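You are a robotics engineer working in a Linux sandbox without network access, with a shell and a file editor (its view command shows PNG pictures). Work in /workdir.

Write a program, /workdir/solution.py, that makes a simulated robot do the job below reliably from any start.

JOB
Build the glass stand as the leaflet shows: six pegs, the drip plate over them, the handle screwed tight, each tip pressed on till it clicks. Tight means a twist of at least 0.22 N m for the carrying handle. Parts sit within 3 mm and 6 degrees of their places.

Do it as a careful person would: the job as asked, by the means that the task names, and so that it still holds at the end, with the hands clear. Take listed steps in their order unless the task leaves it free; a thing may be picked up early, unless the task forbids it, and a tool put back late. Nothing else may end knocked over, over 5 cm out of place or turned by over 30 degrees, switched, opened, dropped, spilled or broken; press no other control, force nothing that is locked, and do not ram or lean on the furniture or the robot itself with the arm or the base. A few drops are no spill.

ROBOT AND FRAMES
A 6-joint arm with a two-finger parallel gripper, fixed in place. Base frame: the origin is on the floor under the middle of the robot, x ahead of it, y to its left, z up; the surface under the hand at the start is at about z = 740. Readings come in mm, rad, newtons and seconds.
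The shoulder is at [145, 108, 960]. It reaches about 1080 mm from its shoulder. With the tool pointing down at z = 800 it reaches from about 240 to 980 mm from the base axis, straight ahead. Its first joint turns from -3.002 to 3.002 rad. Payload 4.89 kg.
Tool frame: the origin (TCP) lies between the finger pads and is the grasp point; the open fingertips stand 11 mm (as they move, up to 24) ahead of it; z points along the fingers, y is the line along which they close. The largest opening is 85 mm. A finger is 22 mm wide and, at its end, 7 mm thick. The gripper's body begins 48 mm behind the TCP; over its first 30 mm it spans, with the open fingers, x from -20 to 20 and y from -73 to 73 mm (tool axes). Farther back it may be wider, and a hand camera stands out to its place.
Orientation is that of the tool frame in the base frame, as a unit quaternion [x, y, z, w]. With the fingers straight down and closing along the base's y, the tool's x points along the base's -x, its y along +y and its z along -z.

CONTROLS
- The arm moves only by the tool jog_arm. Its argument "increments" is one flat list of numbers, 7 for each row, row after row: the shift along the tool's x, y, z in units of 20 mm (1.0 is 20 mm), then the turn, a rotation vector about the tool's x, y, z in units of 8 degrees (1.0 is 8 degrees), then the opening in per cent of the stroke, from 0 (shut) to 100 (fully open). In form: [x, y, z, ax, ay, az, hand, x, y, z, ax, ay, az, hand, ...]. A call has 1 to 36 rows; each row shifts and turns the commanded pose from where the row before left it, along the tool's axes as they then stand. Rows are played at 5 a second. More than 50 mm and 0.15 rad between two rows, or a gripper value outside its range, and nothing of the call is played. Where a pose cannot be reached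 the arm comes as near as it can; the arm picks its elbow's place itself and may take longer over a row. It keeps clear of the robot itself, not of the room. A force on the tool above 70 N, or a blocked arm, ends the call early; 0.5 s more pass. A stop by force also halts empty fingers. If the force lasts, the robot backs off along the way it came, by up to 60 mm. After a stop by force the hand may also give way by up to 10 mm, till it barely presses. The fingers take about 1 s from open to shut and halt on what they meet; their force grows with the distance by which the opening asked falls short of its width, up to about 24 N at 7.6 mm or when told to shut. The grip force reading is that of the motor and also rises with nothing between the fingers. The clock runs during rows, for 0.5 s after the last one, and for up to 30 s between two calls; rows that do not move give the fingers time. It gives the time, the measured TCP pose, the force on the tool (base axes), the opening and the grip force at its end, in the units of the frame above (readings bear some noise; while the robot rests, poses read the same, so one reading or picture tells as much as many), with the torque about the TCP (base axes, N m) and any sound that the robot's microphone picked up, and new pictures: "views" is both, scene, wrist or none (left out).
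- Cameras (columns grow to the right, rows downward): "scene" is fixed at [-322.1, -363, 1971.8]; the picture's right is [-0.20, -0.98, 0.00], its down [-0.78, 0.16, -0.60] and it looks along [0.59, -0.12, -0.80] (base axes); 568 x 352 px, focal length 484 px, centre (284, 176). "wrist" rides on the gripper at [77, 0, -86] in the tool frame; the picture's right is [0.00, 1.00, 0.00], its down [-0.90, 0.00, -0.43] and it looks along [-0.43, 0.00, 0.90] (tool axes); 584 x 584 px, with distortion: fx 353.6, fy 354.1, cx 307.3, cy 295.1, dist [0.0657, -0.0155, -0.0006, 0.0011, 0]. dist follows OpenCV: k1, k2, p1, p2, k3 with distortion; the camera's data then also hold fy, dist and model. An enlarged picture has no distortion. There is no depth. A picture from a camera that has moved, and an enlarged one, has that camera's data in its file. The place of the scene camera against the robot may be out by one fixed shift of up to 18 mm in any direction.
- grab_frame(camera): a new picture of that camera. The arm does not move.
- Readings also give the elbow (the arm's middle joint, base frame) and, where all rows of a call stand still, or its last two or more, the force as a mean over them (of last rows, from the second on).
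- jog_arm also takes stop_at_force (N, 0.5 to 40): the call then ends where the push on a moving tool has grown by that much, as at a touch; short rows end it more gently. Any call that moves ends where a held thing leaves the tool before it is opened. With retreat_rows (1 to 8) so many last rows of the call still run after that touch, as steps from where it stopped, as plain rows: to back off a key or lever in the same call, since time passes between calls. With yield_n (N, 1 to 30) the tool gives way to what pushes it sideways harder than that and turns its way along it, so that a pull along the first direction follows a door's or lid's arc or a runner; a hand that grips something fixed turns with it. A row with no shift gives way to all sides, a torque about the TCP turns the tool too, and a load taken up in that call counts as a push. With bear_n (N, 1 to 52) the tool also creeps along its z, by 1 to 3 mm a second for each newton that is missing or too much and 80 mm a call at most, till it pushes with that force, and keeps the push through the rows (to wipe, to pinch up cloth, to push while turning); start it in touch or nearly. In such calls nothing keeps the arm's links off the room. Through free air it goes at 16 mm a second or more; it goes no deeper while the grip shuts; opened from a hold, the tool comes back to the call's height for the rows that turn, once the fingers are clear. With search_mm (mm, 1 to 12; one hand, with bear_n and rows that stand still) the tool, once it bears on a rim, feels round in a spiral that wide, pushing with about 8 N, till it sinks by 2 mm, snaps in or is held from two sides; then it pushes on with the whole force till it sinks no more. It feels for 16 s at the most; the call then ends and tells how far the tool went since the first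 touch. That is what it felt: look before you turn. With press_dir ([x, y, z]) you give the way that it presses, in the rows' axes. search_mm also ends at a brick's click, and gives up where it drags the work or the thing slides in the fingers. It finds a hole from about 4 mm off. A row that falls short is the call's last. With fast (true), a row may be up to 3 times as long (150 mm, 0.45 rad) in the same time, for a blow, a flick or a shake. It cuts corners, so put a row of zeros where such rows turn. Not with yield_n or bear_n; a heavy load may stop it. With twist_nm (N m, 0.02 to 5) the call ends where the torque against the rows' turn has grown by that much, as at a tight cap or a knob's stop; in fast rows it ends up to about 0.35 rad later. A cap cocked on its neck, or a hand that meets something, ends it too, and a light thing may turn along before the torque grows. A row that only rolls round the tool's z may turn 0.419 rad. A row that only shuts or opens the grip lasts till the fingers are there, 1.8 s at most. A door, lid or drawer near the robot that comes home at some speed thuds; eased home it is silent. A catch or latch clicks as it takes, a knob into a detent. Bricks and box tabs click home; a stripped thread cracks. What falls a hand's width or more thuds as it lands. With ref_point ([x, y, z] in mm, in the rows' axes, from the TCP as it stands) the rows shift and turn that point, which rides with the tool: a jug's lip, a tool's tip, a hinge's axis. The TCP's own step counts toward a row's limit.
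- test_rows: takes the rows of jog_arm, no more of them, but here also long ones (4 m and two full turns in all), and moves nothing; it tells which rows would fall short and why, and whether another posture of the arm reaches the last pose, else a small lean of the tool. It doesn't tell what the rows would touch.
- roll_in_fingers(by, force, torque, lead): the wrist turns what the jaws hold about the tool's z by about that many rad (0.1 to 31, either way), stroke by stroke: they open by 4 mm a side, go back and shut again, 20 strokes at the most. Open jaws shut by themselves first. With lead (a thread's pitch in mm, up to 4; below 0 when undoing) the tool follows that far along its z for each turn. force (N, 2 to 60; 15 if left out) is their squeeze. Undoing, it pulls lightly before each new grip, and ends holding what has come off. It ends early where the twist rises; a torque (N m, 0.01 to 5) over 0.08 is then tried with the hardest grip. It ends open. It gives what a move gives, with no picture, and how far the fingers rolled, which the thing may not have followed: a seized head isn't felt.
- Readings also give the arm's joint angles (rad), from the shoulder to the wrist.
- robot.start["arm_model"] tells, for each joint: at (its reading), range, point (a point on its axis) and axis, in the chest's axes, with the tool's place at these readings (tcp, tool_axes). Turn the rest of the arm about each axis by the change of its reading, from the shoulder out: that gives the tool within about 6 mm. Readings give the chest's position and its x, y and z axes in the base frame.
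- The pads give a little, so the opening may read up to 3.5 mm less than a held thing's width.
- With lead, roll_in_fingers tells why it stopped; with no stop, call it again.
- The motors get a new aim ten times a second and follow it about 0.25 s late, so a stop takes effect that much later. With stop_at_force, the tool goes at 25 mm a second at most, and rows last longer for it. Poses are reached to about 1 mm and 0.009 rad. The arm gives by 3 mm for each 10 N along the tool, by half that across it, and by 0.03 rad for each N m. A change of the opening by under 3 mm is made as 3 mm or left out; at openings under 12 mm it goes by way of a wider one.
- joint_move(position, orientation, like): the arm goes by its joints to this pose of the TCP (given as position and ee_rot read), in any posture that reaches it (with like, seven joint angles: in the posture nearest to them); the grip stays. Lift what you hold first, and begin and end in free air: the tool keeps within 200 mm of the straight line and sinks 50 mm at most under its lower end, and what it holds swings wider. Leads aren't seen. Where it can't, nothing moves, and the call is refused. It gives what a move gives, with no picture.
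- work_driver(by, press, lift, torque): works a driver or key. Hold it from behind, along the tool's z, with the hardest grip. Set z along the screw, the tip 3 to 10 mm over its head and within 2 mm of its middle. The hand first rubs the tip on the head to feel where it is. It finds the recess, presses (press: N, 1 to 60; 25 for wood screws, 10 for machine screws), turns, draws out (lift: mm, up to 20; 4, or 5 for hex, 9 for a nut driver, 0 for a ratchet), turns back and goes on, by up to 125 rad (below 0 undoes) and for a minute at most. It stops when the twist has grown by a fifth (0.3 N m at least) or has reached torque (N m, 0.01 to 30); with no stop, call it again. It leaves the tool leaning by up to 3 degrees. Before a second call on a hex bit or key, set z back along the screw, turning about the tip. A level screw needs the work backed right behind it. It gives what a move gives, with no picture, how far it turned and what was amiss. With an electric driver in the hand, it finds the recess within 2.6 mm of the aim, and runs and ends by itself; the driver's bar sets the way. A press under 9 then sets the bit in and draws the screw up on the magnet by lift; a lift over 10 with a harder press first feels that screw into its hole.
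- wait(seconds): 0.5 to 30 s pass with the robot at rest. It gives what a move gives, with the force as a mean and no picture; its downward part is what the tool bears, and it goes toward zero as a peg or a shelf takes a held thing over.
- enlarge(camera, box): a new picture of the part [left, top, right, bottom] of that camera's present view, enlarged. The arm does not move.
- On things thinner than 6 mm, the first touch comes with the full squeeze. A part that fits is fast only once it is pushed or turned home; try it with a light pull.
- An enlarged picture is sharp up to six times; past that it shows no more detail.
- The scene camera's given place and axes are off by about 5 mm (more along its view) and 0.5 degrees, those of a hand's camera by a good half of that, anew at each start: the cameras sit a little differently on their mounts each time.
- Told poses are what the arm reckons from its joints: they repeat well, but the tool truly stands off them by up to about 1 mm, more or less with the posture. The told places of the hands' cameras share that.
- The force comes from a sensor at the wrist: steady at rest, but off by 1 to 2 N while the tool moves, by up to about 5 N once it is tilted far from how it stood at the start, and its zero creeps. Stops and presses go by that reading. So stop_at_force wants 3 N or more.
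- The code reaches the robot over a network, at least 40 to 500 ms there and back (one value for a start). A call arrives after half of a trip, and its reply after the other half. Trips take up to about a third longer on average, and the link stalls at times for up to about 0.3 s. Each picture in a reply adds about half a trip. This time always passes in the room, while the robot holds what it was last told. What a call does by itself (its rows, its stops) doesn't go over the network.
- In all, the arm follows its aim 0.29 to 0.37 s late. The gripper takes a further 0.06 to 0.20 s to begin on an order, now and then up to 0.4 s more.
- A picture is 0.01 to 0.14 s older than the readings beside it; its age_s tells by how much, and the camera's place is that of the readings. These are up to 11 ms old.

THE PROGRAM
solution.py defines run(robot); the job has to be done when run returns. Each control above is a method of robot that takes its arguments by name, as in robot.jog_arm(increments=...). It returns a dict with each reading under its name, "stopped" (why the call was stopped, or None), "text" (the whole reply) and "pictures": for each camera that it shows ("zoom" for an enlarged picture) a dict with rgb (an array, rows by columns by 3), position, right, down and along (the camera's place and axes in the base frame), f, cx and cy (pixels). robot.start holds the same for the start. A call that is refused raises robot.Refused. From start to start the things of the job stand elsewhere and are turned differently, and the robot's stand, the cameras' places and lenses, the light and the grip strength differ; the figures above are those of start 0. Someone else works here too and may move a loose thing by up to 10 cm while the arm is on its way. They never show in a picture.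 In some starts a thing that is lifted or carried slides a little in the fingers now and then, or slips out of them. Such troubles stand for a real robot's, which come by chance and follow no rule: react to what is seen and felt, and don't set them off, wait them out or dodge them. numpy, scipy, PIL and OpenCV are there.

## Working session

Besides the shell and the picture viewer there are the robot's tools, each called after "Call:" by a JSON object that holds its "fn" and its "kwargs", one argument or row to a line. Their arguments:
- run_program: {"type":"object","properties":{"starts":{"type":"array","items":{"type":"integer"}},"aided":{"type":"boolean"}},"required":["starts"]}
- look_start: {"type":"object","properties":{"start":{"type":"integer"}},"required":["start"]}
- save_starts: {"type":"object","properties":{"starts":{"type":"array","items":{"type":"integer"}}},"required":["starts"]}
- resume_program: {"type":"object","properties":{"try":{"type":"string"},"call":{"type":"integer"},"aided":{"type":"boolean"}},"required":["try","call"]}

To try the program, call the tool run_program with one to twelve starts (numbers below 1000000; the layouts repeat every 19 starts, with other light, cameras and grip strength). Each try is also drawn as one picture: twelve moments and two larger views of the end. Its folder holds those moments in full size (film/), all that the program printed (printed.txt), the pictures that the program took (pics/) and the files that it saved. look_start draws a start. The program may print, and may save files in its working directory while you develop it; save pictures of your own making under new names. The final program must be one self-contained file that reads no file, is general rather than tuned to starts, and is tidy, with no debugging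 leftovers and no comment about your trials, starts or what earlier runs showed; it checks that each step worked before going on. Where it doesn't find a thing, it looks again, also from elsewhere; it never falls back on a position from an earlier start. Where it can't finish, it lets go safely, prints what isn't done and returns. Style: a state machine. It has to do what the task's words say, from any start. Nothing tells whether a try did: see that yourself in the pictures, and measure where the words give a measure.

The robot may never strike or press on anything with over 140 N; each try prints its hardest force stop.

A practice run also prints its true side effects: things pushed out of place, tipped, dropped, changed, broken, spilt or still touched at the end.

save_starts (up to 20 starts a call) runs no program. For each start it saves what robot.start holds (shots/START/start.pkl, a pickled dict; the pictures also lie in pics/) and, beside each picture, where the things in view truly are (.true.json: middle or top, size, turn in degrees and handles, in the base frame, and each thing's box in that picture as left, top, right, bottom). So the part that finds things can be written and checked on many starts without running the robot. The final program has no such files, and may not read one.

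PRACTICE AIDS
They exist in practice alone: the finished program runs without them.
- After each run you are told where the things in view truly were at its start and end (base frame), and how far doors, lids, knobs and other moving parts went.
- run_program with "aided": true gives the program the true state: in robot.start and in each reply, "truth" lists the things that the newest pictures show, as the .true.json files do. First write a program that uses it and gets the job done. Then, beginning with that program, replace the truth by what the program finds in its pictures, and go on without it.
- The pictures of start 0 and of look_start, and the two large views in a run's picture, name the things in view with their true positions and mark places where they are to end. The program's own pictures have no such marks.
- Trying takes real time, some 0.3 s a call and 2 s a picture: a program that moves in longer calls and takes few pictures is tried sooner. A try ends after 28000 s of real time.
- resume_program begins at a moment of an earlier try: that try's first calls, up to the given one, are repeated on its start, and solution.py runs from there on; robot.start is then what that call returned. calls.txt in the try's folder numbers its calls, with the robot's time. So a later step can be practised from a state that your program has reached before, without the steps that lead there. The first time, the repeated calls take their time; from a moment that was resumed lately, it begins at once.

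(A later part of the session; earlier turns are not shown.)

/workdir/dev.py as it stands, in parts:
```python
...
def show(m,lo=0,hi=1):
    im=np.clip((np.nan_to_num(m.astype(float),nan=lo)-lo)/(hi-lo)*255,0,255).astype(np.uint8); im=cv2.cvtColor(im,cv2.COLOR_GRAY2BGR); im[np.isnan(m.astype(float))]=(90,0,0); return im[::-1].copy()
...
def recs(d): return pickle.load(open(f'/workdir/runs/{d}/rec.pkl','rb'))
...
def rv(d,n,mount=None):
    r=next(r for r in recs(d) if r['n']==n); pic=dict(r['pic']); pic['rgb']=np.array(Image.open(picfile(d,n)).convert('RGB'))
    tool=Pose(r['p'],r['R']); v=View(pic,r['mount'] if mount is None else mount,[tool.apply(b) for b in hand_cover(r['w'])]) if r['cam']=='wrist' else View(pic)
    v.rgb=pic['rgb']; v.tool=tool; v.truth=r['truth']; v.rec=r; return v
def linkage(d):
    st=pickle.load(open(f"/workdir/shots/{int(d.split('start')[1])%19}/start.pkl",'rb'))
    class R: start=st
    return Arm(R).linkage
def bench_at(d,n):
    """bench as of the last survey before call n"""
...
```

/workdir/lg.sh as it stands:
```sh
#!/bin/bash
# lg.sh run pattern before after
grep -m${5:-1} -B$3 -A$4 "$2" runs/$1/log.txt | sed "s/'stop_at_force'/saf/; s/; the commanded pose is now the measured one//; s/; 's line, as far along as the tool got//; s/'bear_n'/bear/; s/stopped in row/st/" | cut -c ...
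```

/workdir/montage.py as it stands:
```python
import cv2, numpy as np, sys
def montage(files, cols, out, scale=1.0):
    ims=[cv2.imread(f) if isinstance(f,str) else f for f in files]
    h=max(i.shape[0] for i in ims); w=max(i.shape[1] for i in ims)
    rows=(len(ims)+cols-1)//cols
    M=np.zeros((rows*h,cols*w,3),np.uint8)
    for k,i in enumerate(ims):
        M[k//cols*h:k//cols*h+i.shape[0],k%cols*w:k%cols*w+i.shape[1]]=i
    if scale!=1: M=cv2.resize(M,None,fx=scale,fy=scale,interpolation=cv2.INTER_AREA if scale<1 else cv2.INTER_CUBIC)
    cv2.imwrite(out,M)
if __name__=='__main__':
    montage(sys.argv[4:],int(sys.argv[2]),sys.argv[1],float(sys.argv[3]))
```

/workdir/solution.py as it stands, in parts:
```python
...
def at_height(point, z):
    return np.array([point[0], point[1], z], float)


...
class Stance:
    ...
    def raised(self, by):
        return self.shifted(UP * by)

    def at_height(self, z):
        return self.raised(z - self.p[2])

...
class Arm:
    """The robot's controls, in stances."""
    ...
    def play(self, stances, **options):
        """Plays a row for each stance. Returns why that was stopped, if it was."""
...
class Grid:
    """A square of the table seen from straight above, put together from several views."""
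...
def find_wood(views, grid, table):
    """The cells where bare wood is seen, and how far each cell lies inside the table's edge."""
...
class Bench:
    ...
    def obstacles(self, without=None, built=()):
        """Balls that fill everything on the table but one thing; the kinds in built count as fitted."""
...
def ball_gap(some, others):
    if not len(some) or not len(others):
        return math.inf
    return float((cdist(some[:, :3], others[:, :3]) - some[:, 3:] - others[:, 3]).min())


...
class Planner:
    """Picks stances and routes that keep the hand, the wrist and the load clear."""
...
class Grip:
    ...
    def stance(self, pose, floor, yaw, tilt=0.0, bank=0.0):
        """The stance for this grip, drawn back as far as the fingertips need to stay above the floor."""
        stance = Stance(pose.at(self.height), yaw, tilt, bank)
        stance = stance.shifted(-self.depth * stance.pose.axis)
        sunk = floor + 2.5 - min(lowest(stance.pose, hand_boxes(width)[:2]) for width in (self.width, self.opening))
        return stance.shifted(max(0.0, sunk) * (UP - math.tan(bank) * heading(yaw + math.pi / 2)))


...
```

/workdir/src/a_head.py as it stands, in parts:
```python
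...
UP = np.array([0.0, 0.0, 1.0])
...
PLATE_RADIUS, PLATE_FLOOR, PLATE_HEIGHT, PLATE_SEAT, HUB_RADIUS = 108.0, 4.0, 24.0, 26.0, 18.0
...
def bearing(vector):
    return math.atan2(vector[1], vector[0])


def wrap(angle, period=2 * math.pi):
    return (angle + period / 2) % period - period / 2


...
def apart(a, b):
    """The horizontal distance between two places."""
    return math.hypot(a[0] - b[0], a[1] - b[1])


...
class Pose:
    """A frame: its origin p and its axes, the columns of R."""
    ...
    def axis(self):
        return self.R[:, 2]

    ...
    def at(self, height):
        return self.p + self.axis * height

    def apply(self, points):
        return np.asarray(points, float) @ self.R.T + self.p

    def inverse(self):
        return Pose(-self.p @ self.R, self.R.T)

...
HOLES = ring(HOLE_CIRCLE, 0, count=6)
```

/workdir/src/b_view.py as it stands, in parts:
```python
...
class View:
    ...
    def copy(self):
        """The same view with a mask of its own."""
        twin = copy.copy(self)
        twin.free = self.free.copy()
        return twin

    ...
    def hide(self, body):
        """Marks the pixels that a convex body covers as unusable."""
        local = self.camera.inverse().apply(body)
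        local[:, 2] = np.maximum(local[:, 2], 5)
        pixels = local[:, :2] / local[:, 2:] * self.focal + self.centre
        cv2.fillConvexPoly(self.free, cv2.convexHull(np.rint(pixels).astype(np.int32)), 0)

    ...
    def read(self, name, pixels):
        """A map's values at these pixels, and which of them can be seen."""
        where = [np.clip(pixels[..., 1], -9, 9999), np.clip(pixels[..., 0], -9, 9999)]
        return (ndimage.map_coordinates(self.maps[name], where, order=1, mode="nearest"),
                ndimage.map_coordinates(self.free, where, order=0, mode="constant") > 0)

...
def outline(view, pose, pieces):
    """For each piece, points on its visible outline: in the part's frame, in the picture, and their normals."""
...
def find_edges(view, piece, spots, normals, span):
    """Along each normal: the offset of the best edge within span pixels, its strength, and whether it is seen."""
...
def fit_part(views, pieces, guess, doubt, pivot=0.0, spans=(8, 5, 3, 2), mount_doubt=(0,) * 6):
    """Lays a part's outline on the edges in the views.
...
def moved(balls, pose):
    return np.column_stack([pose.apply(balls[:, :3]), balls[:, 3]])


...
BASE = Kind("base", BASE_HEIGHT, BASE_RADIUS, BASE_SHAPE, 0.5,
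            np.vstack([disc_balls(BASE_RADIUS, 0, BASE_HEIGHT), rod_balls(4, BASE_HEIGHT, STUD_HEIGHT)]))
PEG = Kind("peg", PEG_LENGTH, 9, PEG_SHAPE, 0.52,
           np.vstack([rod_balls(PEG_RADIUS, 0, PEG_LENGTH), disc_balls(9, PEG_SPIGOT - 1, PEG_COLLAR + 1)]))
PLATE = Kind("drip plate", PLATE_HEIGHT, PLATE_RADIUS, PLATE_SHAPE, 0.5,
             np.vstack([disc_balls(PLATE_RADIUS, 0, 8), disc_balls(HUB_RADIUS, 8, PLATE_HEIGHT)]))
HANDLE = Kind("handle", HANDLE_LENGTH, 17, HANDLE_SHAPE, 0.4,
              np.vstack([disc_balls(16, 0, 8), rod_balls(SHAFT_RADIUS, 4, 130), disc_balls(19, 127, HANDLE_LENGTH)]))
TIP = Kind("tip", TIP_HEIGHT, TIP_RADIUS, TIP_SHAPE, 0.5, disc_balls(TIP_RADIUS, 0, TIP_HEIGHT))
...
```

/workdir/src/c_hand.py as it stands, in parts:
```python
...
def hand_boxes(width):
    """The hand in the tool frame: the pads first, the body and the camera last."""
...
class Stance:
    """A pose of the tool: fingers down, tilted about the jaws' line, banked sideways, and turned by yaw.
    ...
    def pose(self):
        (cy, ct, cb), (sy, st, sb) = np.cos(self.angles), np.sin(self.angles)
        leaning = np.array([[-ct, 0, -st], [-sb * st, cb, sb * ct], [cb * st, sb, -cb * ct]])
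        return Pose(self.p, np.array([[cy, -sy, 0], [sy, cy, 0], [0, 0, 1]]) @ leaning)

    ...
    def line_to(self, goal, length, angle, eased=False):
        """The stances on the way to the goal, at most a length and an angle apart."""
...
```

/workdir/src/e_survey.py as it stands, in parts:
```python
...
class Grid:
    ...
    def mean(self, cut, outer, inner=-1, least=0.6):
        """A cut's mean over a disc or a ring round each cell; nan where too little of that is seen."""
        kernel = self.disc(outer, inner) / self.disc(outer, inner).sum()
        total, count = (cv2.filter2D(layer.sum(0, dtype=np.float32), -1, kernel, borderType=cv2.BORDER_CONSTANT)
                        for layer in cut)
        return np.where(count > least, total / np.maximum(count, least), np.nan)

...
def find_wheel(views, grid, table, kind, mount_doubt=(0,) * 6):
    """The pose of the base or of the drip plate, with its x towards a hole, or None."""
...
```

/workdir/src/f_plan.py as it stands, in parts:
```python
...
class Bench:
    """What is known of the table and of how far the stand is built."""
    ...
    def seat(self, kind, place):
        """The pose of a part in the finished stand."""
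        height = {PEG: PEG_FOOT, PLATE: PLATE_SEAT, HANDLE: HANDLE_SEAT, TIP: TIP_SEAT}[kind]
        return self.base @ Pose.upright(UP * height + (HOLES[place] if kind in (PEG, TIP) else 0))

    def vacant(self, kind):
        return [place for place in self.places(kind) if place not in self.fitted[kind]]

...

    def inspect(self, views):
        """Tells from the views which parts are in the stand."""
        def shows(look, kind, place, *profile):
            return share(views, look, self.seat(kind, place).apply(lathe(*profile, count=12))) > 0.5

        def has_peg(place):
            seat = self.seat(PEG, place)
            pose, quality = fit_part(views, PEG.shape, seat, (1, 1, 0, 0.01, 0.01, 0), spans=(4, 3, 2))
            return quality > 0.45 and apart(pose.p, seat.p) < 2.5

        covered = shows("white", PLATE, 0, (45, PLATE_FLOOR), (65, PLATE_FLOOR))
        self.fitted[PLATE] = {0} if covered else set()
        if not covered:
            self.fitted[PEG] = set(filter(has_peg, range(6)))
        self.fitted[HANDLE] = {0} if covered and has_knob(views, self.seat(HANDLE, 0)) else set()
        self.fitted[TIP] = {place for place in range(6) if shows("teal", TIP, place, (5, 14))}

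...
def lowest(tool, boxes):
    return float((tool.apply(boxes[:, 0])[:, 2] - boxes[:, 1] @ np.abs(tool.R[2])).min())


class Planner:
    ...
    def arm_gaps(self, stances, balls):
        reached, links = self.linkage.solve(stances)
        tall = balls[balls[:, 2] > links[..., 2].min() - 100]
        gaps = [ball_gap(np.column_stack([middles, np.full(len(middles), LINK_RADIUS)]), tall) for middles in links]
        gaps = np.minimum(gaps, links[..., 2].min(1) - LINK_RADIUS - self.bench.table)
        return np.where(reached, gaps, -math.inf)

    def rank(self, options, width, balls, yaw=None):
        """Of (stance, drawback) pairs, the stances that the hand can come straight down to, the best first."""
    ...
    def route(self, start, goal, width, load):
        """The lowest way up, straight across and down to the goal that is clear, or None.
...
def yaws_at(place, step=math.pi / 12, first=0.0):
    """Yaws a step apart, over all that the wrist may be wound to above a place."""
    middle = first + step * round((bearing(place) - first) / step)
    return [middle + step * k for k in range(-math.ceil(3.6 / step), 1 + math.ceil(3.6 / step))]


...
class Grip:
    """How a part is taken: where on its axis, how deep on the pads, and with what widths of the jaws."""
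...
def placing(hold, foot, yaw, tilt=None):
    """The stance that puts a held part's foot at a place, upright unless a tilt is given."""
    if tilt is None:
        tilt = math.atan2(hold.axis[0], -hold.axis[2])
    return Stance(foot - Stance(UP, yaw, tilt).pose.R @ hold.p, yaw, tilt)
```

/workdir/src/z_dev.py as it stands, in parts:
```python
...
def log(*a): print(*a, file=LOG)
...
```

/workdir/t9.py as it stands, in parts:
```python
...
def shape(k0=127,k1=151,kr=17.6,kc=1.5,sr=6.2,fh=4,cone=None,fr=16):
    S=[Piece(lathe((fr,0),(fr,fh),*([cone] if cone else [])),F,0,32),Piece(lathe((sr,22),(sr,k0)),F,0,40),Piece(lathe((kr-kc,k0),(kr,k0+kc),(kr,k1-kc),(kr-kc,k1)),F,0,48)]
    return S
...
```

```bash
cd /workdir && ./lg.sh 014_start64 'TROUBLE' 4 0 5; W=600 ./lg.sh 014_start64 'fitted' 0 0 20 | tail -2;  W=260 ./lg.sh 014_start53 'TROUBLE' 4 0 3; W=260 ./lg.sh 014_start53 'left the tool' 6 0 1; grep fitted runs/014_start53/log.txt | grep -o "('handle'[^)]*)" | tr '\n' ' '
```

```text
  #40 [70.2] 2r g100  p[185.5, -625.2, 1100.1] F[-0.4, 0.8, 0.6] Tz0.02 w84.8 j6 -1.866 
  #41 [75.0] 19r g33  p[435.0, -295.6, 912.1] F[-0.8, 0.0, 0.1] Tz0.0 w28.1 j6 0.099 
  #42 pic
  fit peg q0.38 d[ 0.42 -1.99  0.  ] tool[ -1.87  -0.12 167.54] ax[-2.   -3.46] err[ 37.49 291.15   0.06] tilt 0.0/0
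!! TROUBLE fetch the peg is no longer where it was seen
--
  #59 [105.3] 2r g100  p[185.5, -624.9, 1099.2] F[-0.9, 0.9, 0.6] Tz0.0 w85.1 j6 -1.873 
  #60 [110.0] 19r g33  p[435.0, -296.0, 912.2] F[-0.6, 0.2, 0.5] Tz0.0 w28.4 j6 0.099 
  #61 pic
  fit peg q0.38 d[ 2.39 -0.61  0.  ] tool[ -2.58   2.72 167.62] ax[ 2.46 -3.73] err[ 39.9  292.17   0.06] tilt 0.0/0
!! TROUBLE fetch the peg is no longer where it was seen
--
  #78 [140.9] 2r g100  p[186.2, -625.4, 1098.5] F[-0.1, 1.3, 0.9] Tz0.0 w85.1 j6 -1.873 
  #79 [145.6] 19r g33  p[438.7, -301.5, 912.5] F[-0.7, 0.0, 0.5] Tz-0.01 w28.1 j6 -1.218 
  #80 pic
  fit peg q0.37 d[3.99 1.16 0.  ] tool[ -2.18   1.67 167.95] ax[-5.69 -2.77] err[ 43.41 289.48   0.06] tilt 0.0/0
!! TROUBLE fetch the peg is no longer where it was seen
--
  #97 [173.4] 2r g100  p[186.1, -624.8, 1099.5] F[-0.1, 0.4, 0.3] Tz-0.01 w84.8 j6 -1.871 
  #98 [178.1] 19r g33  p[422.0, -270.5, 913.3] F[-0.7, -0.4, 1.1] Tz-0.01 w28.1 j6 -1.208 
  #99 pic
  fit peg q0.27 d[1.93 1.49 0.  ] tool[ -0.92   0.18 168.74] ax[-2.77  5.69] err[ 25.05 319.96   0.06] tilt 0.0/0
!! TROUBLE fetch the peg is no longer where it was seen
--
  #327 [649.5] 13r g100  p[185.9, -625.2, 1099.8] F[-0.2, 0.0, 0.0] Tz0.0 w84.8 j6 -1.868 
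  #328 pic
  fitted {'peg': [0, 1, 2, 3, 4, 5], 'drip plate': [0], 'handle': [0], 'tip': []} loose [('tip', 173, -717, 750, 0), ('tip', 141, -576, 750, 0), ('tip', 371, -378, 750, 0), ('tip', 316, -404, 750, 0),
== fetch #328 [649.5] tip[ 463. -575.  750.]
!! TROUBLE fetch there is no room to take the tip
--
  fitted {'peg': [0, 1, 2, 3, 4, 5], 'drip plate': [0], 'handle': [0], 'tip': []} loose [('tip', 173, -716, 750, 0), ('tip', 140, -576, 750, 0), ('tip', 316, -404, 750, 0), ('tip', 371, -378, 750, 0), ('tip', 254, -409, 750, 0), ('tip', 463, -575, 750, 0)] missing [] cpu 0.7
  #40 [66.2] 2r g100  p[194.3, -675.0, 1098.8] F[0.4, 0.1, 0.2] Tz-0.01 w85.3 j6 -1.854 
  #41 [71.1] 21r g33  p[518.5, -328.6, 913.6] F[-0.1, -0.6, 0.3] Tz0.01 w28.4 j6 -1.121 
  #42 pic
  fit peg q0.41 d[-1.81 -0.77  0.  ] tool[  2.74   0.89 168.93] ax[-3.45 -4.48] err[ 83.38 294.98   0.16] tilt 0.0/0
!! TROUBLE fetch the peg is no longer where it was seen
--
  #199 [322.0] 2r g40  p[514.4, -254.5, 813.0] F[-0.4, 0.3, -0.2] Tz-0.06 w34.4 j6 0.7 
  #200 [324.5] 9r g40 {saf: 5} p[513.8, -254.3, 770.2] F[-0.4, -0.4, 0.0] Tz-0.04 w34.4 j6 0.698 
  #201 [326.2] 2r g0  p[513.8, -254.4, 770.2] F[-0.4, -0.4, 0.2] Tz-0.05 w13.6 j6 0.7 
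== set_down #201 [326.2] 
!! TROUBLE set_down there is no clear way
--
  #226 [371.9] 2r g40  p[512.9, -253.3, 810.9] F[-0.1, -0.2, -0.2] Tz-0.02 w34.4 j6 0.691 
  #227 [374.4] 9r g40 {saf: 5} p[512.8, -253.3, 768.9] F[-0.5, -0.5, 0.2] Tz-0.04 w34.4 j6 0.691 
  #228 [375.9] 2r g0  p[512.8, -253.3, 768.8] F[-0.7, -0.1, -0.2] Tz-0.06 w13.6 j6 0.691 
== set_down #228 [375.9] 
!! TROUBLE set_down there is no clear way
  #330 [564.8] 6r g40  p[508.4, -251.6, 811.3] F[-1.0, -0.3, -0.1] Tz-0.06 w34.4 j6 0.635 
  #331 [567.3] 9r g40 {saf: 5} p[507.8, -251.5, 769.0] F[-0.6, 0.0, -0.2] Tz-0.07 w34.4 j6 0.634 
  #332 [569.0] 2r g0  p[507.8, -251.5, 769.2] F[-0.8, 0.2, 0.0] Tz-0.06 w13.2 j6 0.634 
== set_down #332 [569.0] 
!! TROUBLE set_down there is no clear way
== recover #332 [569.0] 
  #334 [570.7] 9r g0  p[508.5, -251.4, 843.8] F[-0.6, -0.8, -0.4] Tz-0.06 w0.0 j6 0.635 heard: thud ; st 6: the held thing left the tool
('handle', 515, -265, 758, 90) ('handle', 515, -266, 759, 91) ('handle', 515, -265, 759, 90) ('handle', 515, -265, 758, 91) ('handle', 515, -265, 758, 91) ('handle', 513, -265, 758, 91) ('handle', 512, -265, 758, 91) ('handle', 511, -264, 759, 91) ('handle', 510, -263, 758, 91) ('handle', 371, -1022, 815, 0) ('handle', 916, 155, 757, 87) ('handle', 912, 157, 757, 88) ('handle', 317, -408, 815, 0) ('handle', 912, 152, 756, 87) 
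```

```bash
cd /workdir && cat > t33.py <<'EOF'
from dev import *
NM={'peg':'chrome peg','drip plate':'drip plate','handle':'carrying handle','tip':'peg tip'}; K={'peg':PEG,'drip plate':PLATE,'handle':HANDLE,'tip':TIP}
out={}
for d in sorted(os.path.basename(x) for x in glob.glob('runs/01[234]_*')):
    for r in recs(d):
        if r['hold'] is None: continue
        k=K[r['hold'][0]]; tool=Pose(r['p'],r['R']); pose=tool@Pose(r['hold'][1],r['hold'][2]); c=pose.at(k.length/2)
        T=[t for t in r['truth'] if t['name']==NM[k.name]]
        if not T: continue
        t=min(T,key=lambda t:np.linalg.norm(c-t['centre'])); e=(np.array(t['centre'])-c)@tool.R
        out.setdefault((k.name,r['state']),[]).append((d,r['n'],e,t['tilt']))
for k,v in out.items():
    E=np.array([x[2] for x in v]); print(k,len(v),'mean',E.mean(0),'sd',E.std(0),'tilts',np.bincount([x[3] for x in v]))
    for x in v:
        if np.linalg.norm(x[2]-np.median(E,0))>(2.0 if k[0]!='handle' else 4): print('    ',x)
EOF
python3 t33.py
```

```text
('peg', 'set_peg') 132 mean [ 0.08  0.06 -0.36] sd [0.59 0.38 0.51] tilts [131   1]
     ('013_start39', 80, array([0.09, 0.59, 1.66]), 0)
     ('013_start42', 105, array([0.07, 0.16, 2.37]), 0)
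('drip plate', 'set_plate') 21 mean [-0.28  0.03 -0.48] sd [0.5  0.37 0.38] tilts [20  1]
('handle', 'set_down') 45 mean [ 0.16 -0.01  1.86] sd [2.01 0.47 1.99] tilts [ 8 16  7 11  2  1]
     ('013_start45', 248, array([ 1.33, -0.12,  5.35]), 1)
     ('013_start47', 218, array([2.1 , 0.3 , 4.95]), 2)
     ('013_start47', 321, array([ 5.82, -0.06,  7.75]), 3)
     ('014_start50', 181, array([ 1.03, -0.94,  5.52]), 1)
     ('014_start64', 259, array([ 3.3 , -0.43, -1.99]), 1)
     ('014_start64', 261, array([ 1.7 , -0.93, -2.69]), 4)
('handle', 'set_handle') 19 mean [-0.81  0.1  -0.5 ] sd [0.63 0.38 0.44] tilts [16  3]
('tip', 'press_tip') 105 mean [-0.41 -0.01 -0.59] sd [0.58 0.36 0.61] tilts [77 25  3]
     ('012_start21', 267, array([-0.72,  0.74, -3.14]), 2)
     ('013_start42', 352, array([-1.46,  0.25, -4.12]), 2)
```

```bash
cd /workdir && cp solution.py /tmp/keep.py && cat src/[a-c]_*.py > solution.py && cat >> solution.py <<'EOF'

def run(robot):
    arm = Arm(robot); arm.opening = 0
    print(arm.stance)
    for k in range(16):
        stop = arm.play([arm.stance.raised(8)], views="wrist" if k in (0, 4, 8) else "none")
        r = arm.reply
        print(k, r["position"], r["contact_force"], r["wrist_torque"], r["grip_width"], r["gripper_force"], stop)
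        if stop: break
EOF
sed -n 326,336p runs/014_start53/calls.txt
```

```text
326 555.8 s test_rows
327 556.9 s jog_arm
328 562.6 s jog_arm
329 562.7 s grab_frame
330 564.8 s jog_arm
331 567.3 s jog_arm
332 569.0 s jog_arm
333 569.3 s test_rows
334 570.7 s jog_arm
335 572.2 s jog_arm
336 574.9 s jog_arm
```

Call:
{"fn": "resume_program", "kwargs": {
  "try": "runs/014_start53",
  "call": 332,
  "aided": true
}}

```text
start 53: the program ran to its end; ended at 573 s after 5 calls; force stops 0; side effects: none; picture: runs/015_start53/film.png
truly, at the start (base frame, mm): chrome peg middle [433.0, -624.0, 813.0], turned -135.0 degrees; chrome peg middle [398.0, -660.0, 813.0], turned -135.0 degrees; chrome peg middle [363.0, -695.0, 813.0], turned -135.0 degrees; chrome peg middle [469.0, -660.0, 813.0], turned -135.0 degrees; chrome peg middle [433.0, -695.0, 813.0], turned -135.0 degrees; chrome peg middle [398.0, -730.0, 813.0], turned -135.0 degrees; drip plate middle [775.0, -157.0, 752.0], turned 126.0 degrees; carrying handle middle [515.0, -266.0, 758.0], turned 87.0 degrees; peg tip middle [218.0, -656.0, 750.0], turned -126.0 degrees; peg tip middle [345.0, -417.0, 750.0], turned -156.0 degrees; peg tip middle [262.0, -554.0, 750.0], turned -144.0 degrees; peg tip middle [607.0, -640.0, 750.0], turned -14.0 degrees; peg tip middle [501.0, -729.0, 750.0], turned -173.0 degrees; peg tip middle [278.0, -674.0, 750.0], turned 45.0 degrees
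truly, at the end (base frame, mm): chrome peg middle [628.0, -402.0, 813.0], turned -135.0 degrees; chrome peg middle [651.0, -488.0, 813.0], turned -135.0 degrees; chrome peg middle [587.0, -552.0, 813.0], turned -135.0 degrees; chrome peg middle [541.0, -378.0, 813.0], turned -125.0 degrees; drip plate middle [563.0, -465.0, 778.0], turned 105.0 degrees; carrying handle middle [509.0, -256.0, 758.0], turned 179.0 degrees; peg tip middle [345.0, -417.0, 750.0], turned -156.0 degrees; peg tip middle [607.0, -640.0, 750.0], turned -14.0 degrees; peg tip middle [501.0, -729.0, 750.0], turned -173.0 degrees; glass stand base middle [564.0, -465.0, 771.0], turned -135.0 degrees
Stance(p=array([ 507.9, -251.4,  769.2]), yaw=-1.5452264328982008, tilt=0.3498151256722097, bank=0.0016452280818057172)
0 [507.9, -251.4, 776.6] [-1.1, -0.2, -1.3] [0.07, -0.18, -0.1] 13.2 26.3 None
1 [507.9, -251.3, 784.9] [-0.6, -0.5, -1.3] [0.11, -0.09, -0.07] 13.2 26.8 None
2 [507.7, -252.3, 793.3] [-1.1, -0.4, -1.4] [0.11, -0.18, -0.09] 13.2 27.0 None
3 [507.7, -252.2, 801.4] [-0.9, -0.1, -0.6] [0.03, -0.14, -0.09] 6.9 1.0 None
4 [507.7, -252.2, 801.4] [-0.9, -0.2, -0.6] [0.05, -0.13, -0.07] 0.0 21.8 stopped in row 1: the held thing left the tool; the commanded pose is now the measured one
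```

```bash
cd /workdir && cp /tmp/keep.py solution.py && grep -c TEST runs/014_start53/log.txt; grep -h TEST runs/01[34]_*/log.txt | cut -c1-250 | head -5; cat > t34.py <<'EOF'
from dev import *
d='014_start53'; b=bench_at(d,200); b.fitted[PEG]=set(range(6)); L=linkage(d); P=Planner(L,b)
h=[t for t in b.loose if t.kind is HANDLE][0]; b.loose.remove(h); print(h.pose.p,h.pose.axis,len(b.free_spots),b.peg_places)
balls=b.obstacles()
spots=[at_height(s,b.table) for s in b.free_spots]; print([ (int(s[0]),int(s[1]),int(np.linalg.norm(s[:2])),int(ball_gap(np.array([[*s,0]]),balls*[1,1,0,1]+[0,0,b.table,0]))) for s in spots if np.linalg.norm(s[:2])<900])
g=Grid(b.base.p,620,2.5); wood,inside=find_wood(b.views,g,b.table)
im=show(wood*0.5+0.3*(inside>90))
for s in b.free_spots: cv2.circle(im,(int((s[0]-g.x[0,0])/2.5),int(len(g.x)-(s[1]-g.y[0,0])/2.5)),2,(0,0,255),-1)
for s in balls[::3]: cv2.circle(im,(int((s[0]-g.x[0,0])/2.5),int(len(g.x)-(s[1]-g.y[0,0])/2.5)),1,(0,255,0),-1)
cv2.imwrite('/tmp/m.png',im)
EOF
python3 t34.py
```

```text
0
  #170 TEST would fall short: row 6 (row 6: the arm would meet the robot's body; short by 42.0 mm and 0.0 rad; no clear posture reaches the last pose from here; it does with the tool turned by [-0.07, 0.035, -0.244] rad about the base axes)
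  #394 TEST would fall short: row 7 (row 7: the arm would meet the robot's body; short by 4.0 mm and 0.0 rad; no clear posture reaches the last pose from here; it does with the tool turned by [-0.105, 0.07, -0.227] rad about the base axes)
[ 520.96 -190.11  759.81] [-0.07 -1.   -0.02] 363 [array([ 361.76, -695.7 ,  744.66]), array([ 432.77, -624.82,  744.66]), array([ 432.75, -695.89,  744.66]), array([ 397.12, -731.41,  744.66]), array([ 468.25, -660.41,  744.66]), array([ 397.22, -660.38,  744.66]), array([ 518.25, -328.25,  744.66])]
[(183, -875, 894, 201), (153, -845, 859, 189), (183, -845, 865, 180), (213, -845, 872, 158), (243, -845, 880, 139), (273, -845, 889, 124), (303, -845, 898, 112), (153, -815, 830, 161), (183, -815, 836, 153), (213, -815, 843, 138), (243, -815, 851, 116), (273, -815, 860, 98), (303, -815, 870, 85), (333, -815, 881, 73), (363, -815, 893, 61), (153, -785, 800, 134), (183, -785, 807, 123), (213, -785, 814, 117), (243, -785, 822, 96), (273, -785, 832, 73), (303, -785, 842, 57), (333, -785, 853, 46), (363, -785, 866, 34), (393, -785, 879, 22), (423, -785, 892, 10), (123, -755, 765, 126), (153, -755, 771, 108), (183, -755, 777, 95), (213, -755, 785, 89), (243, -755, 794, 77), (273, -755, 803, 54), (303, -755, 814, 31), (333, -755, 826, 18), (363, -755, 838, 6), (393, -755, 852, -3), (423, -755, 866, -5), (123, -725, 736, 106), (153, -725, 741, 84), (183, -725, 748, 67), (213, -725, 756, 59), (243, -725, 765, 50), (333, -725, 798, -6), (363, -725, 811, -8), (393, -725, 825, -5), (423, -725, 840, -8), (123, -695, 706, 91), (153, -695, 712, 64), (333, -695, 771, -3), (363, -695, 785, -8), (393, -695, 799, -6), (423, -695, 814, -9), (453, -695, 830, -6), (123, -665, 677, 83), (153, -665, 683, 54), (333, -665, 744, 9), (363, -665, 758, -4), (393, -665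, 773, -4), (423, -665, 789, -5), (453, -665, 805, -4), (483, -665, 823, -6), (513, -665, 841, 15), (543, -665, 859, 42), (153, -635, 654, 56), (333, -635, 718, 20), (363, -635, 732, -6), (393, -635, 747, -7), (423, -635, 764, -6), (453, -635, 781, -6), (483, -635, 799, -6), (513, -635, 817, 3), (543, -635, 836, 31), (183, -605, 633, 49), (303, -605, 677, 56), (333, -605, 691, 31), (363, -605, 706, 4), (393, -605, 722, -9), (423, -605, 739, -7), (453, -605, 757, -8), (483, -605, 775, -7), (513, -605, 794, -8), (663, -605, 898, 50), (333, -575, 665, 43), (363, -575, 681, 16), (393, -575, 697, -6), (423, -575, 715, -4), (453, -575, 733, -6), (333, -545, 639, 55), (363, -545, 656, 27), (393, -545, 673, 0), (423, -545, 691, -4), (333, -515, 614, 67), (363, -515, 631, 39), (393, -515, 649, 11), (423, -515, 667, -6), (303, -485, 573, 68), (333, -485, 589, 59), (363, -485, 607, 51), (393, -485, 625, 23), (423, -485, 644, -3), (753, -485, 896, 81), (393, -455, 602, 35), (753, -455, 881, 80), (423, -425, 600, 19), (723, -425, 839, 55), (753, -425, 865, 84), (783, -425, 892, 113), (423, -395, 579, 31), (723, -395, 825, 64), (753, -395, 851, 92), (783, -395, 878, 121), (423, -365, 559, 43), (453, -365, 582, 16), (723, -365, 811, 79), (753, -365, 837, 104), (783, -365, 865, 132), (813, -365, 892, 159), (453, -335, 564, 27), (693, -335, 770, 65), (723, -335, 798, 94), (753, -335, 825, 120), (783, -335, 852, 145), (813, -335, 880, 171), (603, -305, 676, 25), (633, -305, 703, 37), (663, -305, 730, 52), (693, -305, 758, 76), (723, -305, 785, 103), (753, -305, 813, 131), (783, -305, 841, 159), (813, -305, 869, 187), (843, -305, 897, 212), (573, -275, 636, 41), (603, -275, 663, 52), (633, -275, 691, 64), (663, -275, 718, 77), (693, -275, 746, 95), (723, -275, 774, 118), (753, -275, 802, 143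), (783, -275, 831, 170), (813, -275, 859, 197), (843, -275, 887, 226), (573, -245, 624, 68), (603, -245, 652, 80), (633, -245, 679, 92), (663, -245, 707, 103), (693, -245, 736, 118), (723, -245, 764, 137), (753, -245, 792, 160), (783, -245, 821, 184), (813, -245, 850, 210), (843, -245, 878, 237), (573, -215, 613, 96), (603, -215, 641, 107), (633, -215, 669, 119), (663, -215, 698, 131), (693, -215, 726, 143), (723, -215, 755, 160), (753, -215, 784, 180), (783, -215, 813, 202), (813, -215, 842, 226), (843, -215, 871, 251), (603, -185, 631, 135), (633, -185, 660, 147), (663, -185, 689, 159), (693, -185, 718, 170), (723, -185, 747, 185), (753, -185, 776, 202), (783, -185, 805, 222), (813, -185, 834, 244), (843, -185, 864, 268), (873, -185, 893, 292), (633, -155, 652, 174), (663, -155, 681, 186), (693, -155, 711, 198), (723, -155, 740, 211), (753, -155, 769, 226), (783, -155, 799, 244), (813, -155, 828, 265), (843, -155, 858, 287), (873, -155, 887, 310), (663, -125, 675, 214), (693, -125, 705, 226), (723, -125, 734, 237), (753, -125, 764, 251), (783, -125, 793, 268), (813, -125, 823, 287), (843, -125, 853, 307), (873, -125, 882, 329), (693, -95, 700, 253), (723, -95, 730, 265), (753, -95, 759, 278), (783, -95, 789, 293), (813, -95, 819, 310), (843, -95, 849, 329), (873, -95, 879, 349), (723, -65, 726, 293), (753, -65, 756, 304), (783, -65, 786, 318), (813, -65, 816, 334), (843, -65, 846, 352), (873, -65, 876, 371), (753, -35, 754, 332), (783, -35, 784, 345), (813, -35, 814, 359), (843, -35, 844, 376), (873, -35, 874, 394), (783, -5, 783, 372), (813, -5, 813, 385), (843, -5, 843, 401), (873, -5, 873, 418), (813, 24, 814, 412), (843, 24, 844, 426), (873, 24, 874, 442), (843, 54, 845, 452), (873, 54, 875, 468)]
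```

View /tmp/m.png

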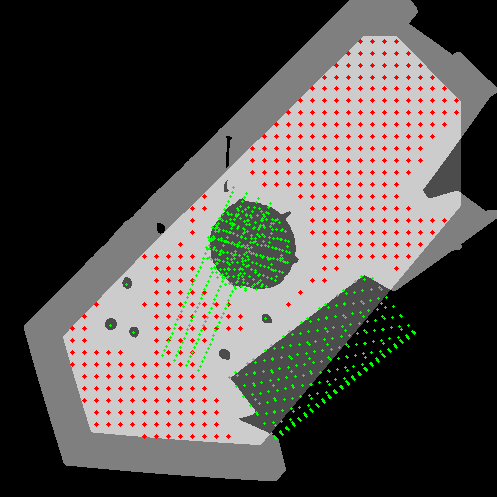

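```bash
cd /workdir && cat > t34.py <<'EOF'
from dev import *
d='014_start53'; b=bench_at(d,200); b.fitted[PEG]=set(range(6)); L=linkage(d); P=Planner(L,b); b.peg_places=b.peg_places[:6]
h=[t for t in b.loose if t.kind is HANDLE][0]; b.loose.remove(h); balls=b.obstacles()
print(L.limits.T)
for height in (60,85,110):
  for side in (1,-1):
    for slant in (0.35,0.52,0.7):
        g=Grip(height,14,14,34,110); s=g.stance(h.pose,b.table,bearing(side*h.pose.axis),side*slant); hold=s.pose.inverse()@h.pose
        row=''
        for spot in ((633,-215),(753,-215)):
            spot=at_height(spot,b.table); outward=0 if hold.axis[0]<0 else math.pi
            for rel in (-1.5,-1,-0.5,0,0.5,1,1.5):
                best=-999
                for k in (-1,0,1):
                    st=placing(hold,spot,bearing(spot)-outward+rel+2*math.pi*k); best=max(best,P.arm_gaps([st],balls)[0])
                row+=f'{best:5.0f}'
            row+=' |'
        print(height,side,slant,row,round(lowest(st.pose,hand_boxes(34)[4:])-b.table))
EOF
python3 t34.py
```

```text
[[-2.97 -1.66  0.03 -1.15 -2.97 -3.05]
 [ 2.97  1.95  2.86  4.76  2.97  3.05]]
60 1 0.35    70   12   -2   -2   15   14  -34 |   70   11   -2   -3    8  -26   -7 | -9
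60 1 0.52   100   65   45   45   68   15  -24 |  100   65   45   45   60    6    9 | 12
60 1 0.7   128  116   94   94   98   30    5 |  128  116   94   93   90   40   38 | 34
60 -1 0.35    70   12 -999 -999   15   14  -35 |   70   11 -999 -999    8  -26   -7 | 33
60 -1 0.52   100   66   45   45   68   16  -24 |  100   65   46 -999   60    6    9 | 52
60 -1 0.7   129  116   94   94   98   30    5 |  129  116   94 -999   91   40   38 | 67
85 1 0.35    95   37   23   23   40   15  -32 |   95   36   23   22   33  -14    1 | 16
85 1 0.52   125   90   70   70   93   24   -8 |  125   90   70   70   78   26   24 | 37
85 1 0.7   153  141  119  119  106   45   25 |  153  141  119  118   99   56   55 | 59
85 -1 0.35    95   37 -999 -999   40   15  -32 |   95   36 -999 -999   33  -13    1 | 58
85 -1 0.52   125   91   70   70   93   25   -8 |  125   90   71 -999   78   26   24 | 77
85 -1 0.7   154  141  119  119  107   45   25 |  154  141  119 -999   99   56   55 | 92
110 1 0.35   120   62   48   48   65   22  -15 |  120   61   48   47   58    7   14 | 41
110 1 0.52   150  115   95   95  110   39   14 |  150  115   95   95   90   43   42 | 62
110 1 0.7   178  166  144  144  118   63   46 |  178  166  144  130  109   73   72 | 84
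110 -1 0.35   120   62 -999 -999   65   22  -15 |  120   61 -999 -999   58    7   14 | 83
110 -1 0.52   150  116   95   95  110   39   14 |  150  115   96 -999   90   43   42 | 102
110 -1 0.7   179  166  144  144  119   63   46 |  179  166  144 -999  109   73   72 | 117
```

```bash
cd /workdir && cat > t34.py <<'EOF'
from dev import *
d='014_start53'; b=bench_at(d,200); b.fitted[PEG]=set(range(6)); L=linkage(d); P=Planner(L,b)
h=[t for t in b.loose if t.kind is HANDLE][0]; b.loose.remove(h); balls=b.obstacles()
start=Stance(np.array([513.8,-254.4,770.2]),-1.61,0.35); hold=start.pose.inverse()@h.pose; print(hold.p,hold.axis)
spots = [at_height(spot, b.table) for spot in b.free_spots if 480 < np.linalg.norm(spot) < 820]
spots = [spot for spot in spots if ball_gap(np.array([[*spot, 0]]), balls * [1, 1, 0, 1] + [0, 0, b.table, 0]) > 70]
spots = sorted(spots, key=lambda spot: apart(spot, start.p))[:60:3]
outward = 0 if hold.axis[0] < 0 else math.pi
options = [(spot, yaw, apart(spot, start.p) / 60 + 2 * abs(wrap(yaw + outward - bearing(spot))))
           for spot in spots for yaw in yaws_at(spot, math.pi / 6)
           if abs(wrap(yaw + outward - bearing(spot))) < 1.7 and np.linalg.norm(placing(hold, spot, yaw).pose.at(-250)[:2]) > 400]
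rk=P.rank([(placing(hold,f,y),dr) for f,y,dr in options],34,balls,start.yaw); print(len(options),len(rk))
for s in rk[:14]:
    goal=s.raised(45); line=[start]+start.line_to(goal.at_height(start.p[2]),15,0.12)
    print(s.p,s.angles,P.route(start,goal,14,moved(HANDLE.balls,hold)) is not None, P.arm_gaps([x.at_height(950) for x in line],balls).round()[::2])
EOF
python3 t34.py
```

```text
[57.04  4.63 31.89] [-0.94 -0.03 -0.33]
121 0
```

```bash
cd /workdir && python3 - <<'EOF'
def sub(f,a,b):
    s=open(f).read(); assert s.count(a)==1,(f,a,s.count(a)); open(f,'w').write(s.replace(a,b))
sub('src/f_plan.py','''    def inspect(self, views):''','''    def stand_shape(self):
        """What shows of the stand as far as it is built, in the base's frame."""
        def seated(kind, place, pieces):
            pose = self.base.inverse() @ self.seat(kind, place)
            return [replace(piece, points=pose.apply(piece.points), solid=False) for piece in pieces]

        pieces = BASE.shape[:1]
        if self.vacant(PLATE):
            pieces += [BASE.shape[1]] + [BASE.shape[2 + place] for place in self.vacant(PEG)]
        for place in self.fitted[PEG]:
            pieces += seated(TIP, place, TIP.shape) if place in self.fitted[TIP] else seated(PEG, place, PEG.shape[1:])
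        return pieces

    def inspect(self, views):''')
EOF
cat > t35.py <<'EOF'
from dev import *
import re
K={'peg':PEG,'drip plate':PLATE,'handle':HANDLE,'tip':TIP}
res=[]
for d in sorted(os.path.basename(x) for x in glob.glob('runs/01[234]_*')):
    txt=open(f'runs/{d}/log.txt').read(); m=re.search(r'table ([\d.]+) base \[(.*?)\]',txt); p=np.array(m.group(2).split(),float)
    R=recs(d); mount=R[-1]['mount']; cal=[rv(d,r['n'],mount) for r in R if r['state']=='calibrate']
    b=Bench(); b.table=p[2]; g=find_wheel(cal[:1],Grid(p,200,3),b.table,BASE); g.p=p; base0,_=fit_part(cal,BASE.shape,g,(1,1,0,0,0,0.05)); 
    for r in R:
        if r['state'] not in('set_peg','set_handle','press_tip'): continue
        b.base=base0; v=rv(d,r['n']); k=K[r['hold'][0]]; held=v.tool@Pose(r['hold'][1],r['hold'][2])
        near=lambda nm,pt: min([np.linalg.norm(np.array(t['centre'])-pt) for t in r['truth'] if t['name']==nm],default=99)
        b.fitted[PEG]={i for i in range(6) if k is not PEG or near('chrome peg',b.seat(PEG,i).at(68))<12}
        b.fitted[PLATE]=set() if k is PEG else {0}; b.fitted[TIP]={i for i in range(6) if near('peg tip',b.seat(TIP,i).at(10))<12}
        for pc in k.shape:
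            if pc.solid: v.hide(held.apply(pc.points*[1.25,1.25,1]))
        t0=time.time(); pose,q=fit_part([v],b.stand_shape(),base0,(3,3,0,0,0,0.03),spans=(12,8,5,3,2))
        pl=min(range(6),key=lambda i:apart(b.seat(PEG,i).p,held.p)); loc=np.zeros(3) if k is HANDLE else HOLES[pl]
        e=(pose.apply(loc)-base0.apply(loc))@v.tool.R
        tp=[np.array(t['centre']) for t in r['truth'] if t['name']=='chrome peg' and apart(t['centre'],pose.apply(loc))<12 and t['centre'][2]<816]
        et=(pose.apply(loc)-tp[0])@v.tool.R if tp else np.full(3,np.nan)
        res.append((d,r['n'],k.name,q,e[0],e[1],et[0],et[1],time.time()-t0))
pickle.dump(res,open('/tmp/res.pkl','wb'))
moved_=('49','54','63','64')
for k in ('peg','handle','tip'):
    A=np.array([x[3:] for x in res if x[2]==k and (k=='peg' or x[0][-2:] not in moved_)]); print(k,len(A),'mean',np.nanmean(A,0),'sd',np.nanstd(A,0),'minq',A[:,0].min(),'max',np.abs(A[:,1:3]).max(0))
for x in res:
    if x[0][-2:] in moved_ and x[2]!='peg' or x[3]<0.5 or max(abs(x[4]),abs(x[5]))>1.3: print(x[:3],np.array(x[3:8]))
EOF
python3 t35.py 2>&1 | grep -v Warn
```

```text
  A=np.array([x[3:] for x in res if x[2]==k and (k=='peg' or x[0][-2:] not in moved_)]); print(k,len(A),'mean',np.nanmean(A,0),'sd',np.nanstd(A,0),'minq',A[:,0].min(),'max',np.abs(A[:,1:3]).max(0))
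  var = nanvar(a, axis=axis, dtype=dtype, out=out, ddof=ddof,
peg 132 mean [0.82 0.23 0.04  nan  nan 0.03] sd [0.08 0.39 0.44  nan  nan 0.  ] minq 0.6521739130434783 max [1.36 0.93]
handle 15 mean [0.63 0.61 0.14  nan  nan 0.04] sd [0.05 0.22 0.19  nan  nan 0.  ] minq 0.5174418604651163 max [1.   0.48]
tip 84 mean [ 0.57  0.52 -0.14  1.09 -0.06  0.03] sd [0.05 0.28 0.29 3.63 0.56 0.  ] minq 0.4364406779661017 max [1.36 0.9 ]
('012_start21', 335, 'tip') [0.47 0.51 0.35 0.66 0.05]
('013_start42', 352, 'tip') [ 0.58  1.36 -0.21 15.78  0.42]
('013_start45', 489, 'tip') [ 0.49  0.27 -0.59  1.15 -0.43]
('013_start45', 537, 'tip') [ 0.45  0.49 -0.19  0.59 -0.66]
('013_start45', 553, 'tip') [ 0.44  0.38 -0.3   0.62 -0.39]
('013_start46', 376, 'tip') [0.5  0.45 0.12 0.53 0.43]
('013_start47', 540, 'tip') [0.45 0.64 0.03 1.14 0.09]
('014_start48', 345, 'tip') [ 0.48  0.45 -0.17  0.23  0.27]
('014_start49', 227, 'handle') [ 0.6   1.75 -0.16   nan   nan]
('014_start49', 295, 'tip') [ 0.65  1.48 -1.55  0.17 -0.79]
('014_start49', 309, 'tip') [ 0.51  1.3  -2.78 -0.04  0.41]
('014_start49', 326, 'tip') [ 0.59  0.18 -0.88  0.13 -0.27]
('014_start49', 344, 'tip') [ 0.6   0.39 -3.15 -0.56  0.86]
('014_start49', 360, 'tip') [ 0.5   0.44 -1.33  0.91  0.42]
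('014_start49', 376, 'tip') [ 0.49 -0.63 -2.39  0.8   1.1 ]
('014_start50', 340, 'tip') [0.48 0.62 0.01 1.4  0.54]
('014_start51', 328, 'tip') [ 0.48  0.37 -0.08  1.06 -1.48]
('014_start52', 327, 'tip') [ 0.44  0.66 -0.13  0.49  0.02]
('014_start54', 227, 'handle') [0.69 2.15 2.68  nan  nan]
('014_start54', 300, 'tip') [ 0.56 -0.58  2.8   0.79 -0.09]
('014_start54', 314, 'tip') [ 0.59 -2.43  4.71 -0.38 -0.39]
('014_start54', 352, 'tip') [ 0.59 -2.3   4.82 -0.69 -0.13]
('014_start54', 370, 'tip') [ 0.33 -0.6   0.5  -2.71 -2.55]
('014_start54', 411, 'tip') [ 0.32 -0.71  0.63 -2.07 -1.85]
('014_start54', 431, 'tip') [ 0.56 -0.89  7.68  0.37  0.96]
('014_start54', 449, 'tip') [ 0.32 -0.84  3.34  1.16 -2.79]
('014_start54', 465, 'tip') [0.46 1.93 7.81 0.65 0.53]
('014_start54', 508, 'tip') [0.51 2.12 7.81 0.41 0.58]
('014_start55', 347, 'tip') [ 0.46  0.14 -0.04  0.31 -0.4 ]
('014_start63', 194, 'handle') [ 0.69 -0.77  0.43   nan   nan]
('014_start63', 261, 'tip') [ 0.59  0.19  0.47  0.33 -0.03]
('014_start63', 277, 'tip') [ 0.57 -0.96 -0.54  0.4  -0.9 ]
('014_start63', 292, 'tip') [ 0.62  1.58 -0.19 -0.31  0.36]
('014_start63', 309, 'tip') [ 0.59 -0.7  -1.97  1.26  0.1 ]
('014_start63', 326, 'tip') [ 0.48  1.88 -1.62 -0.42 -0.01]
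('014_start63', 345, 'tip') [ 0.56  2.48 -1.86  1.22  0.19]
('014_start64', 201, 'peg') [0.68 1.36 0.86  nan  nan]
('014_start64', 275, 'handle') [0.6  1.3  1.03  nan  nan]
```

```bash
cd /workdir && python3 - <<'EOF'
def sub(f,a,b):
    s=open(f).read(); assert s.count(a)==1,(f,a,s.count(a)); open(f,'w').write(s.replace(a,b))
sub('src/f_plan.py','''        pieces = BASE.shape[:1]
        if self.vacant(PLATE):
            pieces += [BASE.shape[1]] + [BASE.shape[2 + place] for place in self.vacant(PEG)]
''','''        if self.vacant(PLATE):
            pieces = BASE.shape[:2] + [BASE.shape[2 + place] for place in self.vacant(PEG)]
        else:
            pieces = [replace(BASE.shape[0], points=np.vstack([BASE.shape[0].points, PLATE.shape[0].points + UP * PLATE_SEAT]))]
''')
s=open('t35.py').read()
s=s.replace("        res.append(","""        if k is TIP and len(ims)<8 and len(res)%7==0:
            im=v.rgb[...,::-1].copy(); im[v.free==0,2]=120
            for pc,_,sp,nr in outline(v,pose,b.stand_shape()):
                o,st,se=find_edges(v,pc,sp,nr,2)
                for a,oo,ss in zip(sp[se],o[se],st[se]): cv2.circle(im,tuple(np.rint(a).astype(int)),2,(0,255,0) if abs(oo)<1.2 and ss>0.024 else (0,0,255),-1)
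            ims.append(im[:420])
        res.append(""").replace("res=[]","res=[];ims=[]").replace("for x in res:\n    if x[0]","cv2.imwrite('/tmp/m.png',np.vstack([np.hstack(ims[:3]),np.hstack(ims[3:6])]))\nfor x in res[:0]:\n    if x[0]").replace("apart(t['centre'],pose.apply(loc))<12 and t['centre'][2]<816","apart(t['centre'],pose.apply(loc))<5 and t['centre'][2]<816")
open('t35.py','w').write(s)
EOF
python3 -W ignore t35.py
```

```text
peg 132 mean [0.82 0.23 0.04  nan  nan 0.03] sd [0.08 0.39 0.44  nan  nan 0.  ] minq 0.6521739130434783 max [1.36 0.93]
handle 15 mean [0.72 0.6  0.11  nan  nan 0.04] sd [0.06 0.2  0.14  nan  nan 0.  ] minq 0.6023391812865497 max [0.96 0.36]
tip 84 mean [ 0.71  0.46 -0.13  1.03 -0.05  0.04] sd [0.07 0.3  0.29 3.64 0.59 0.  ] minq 0.5232067510548524 max [1.35 1.04]
```

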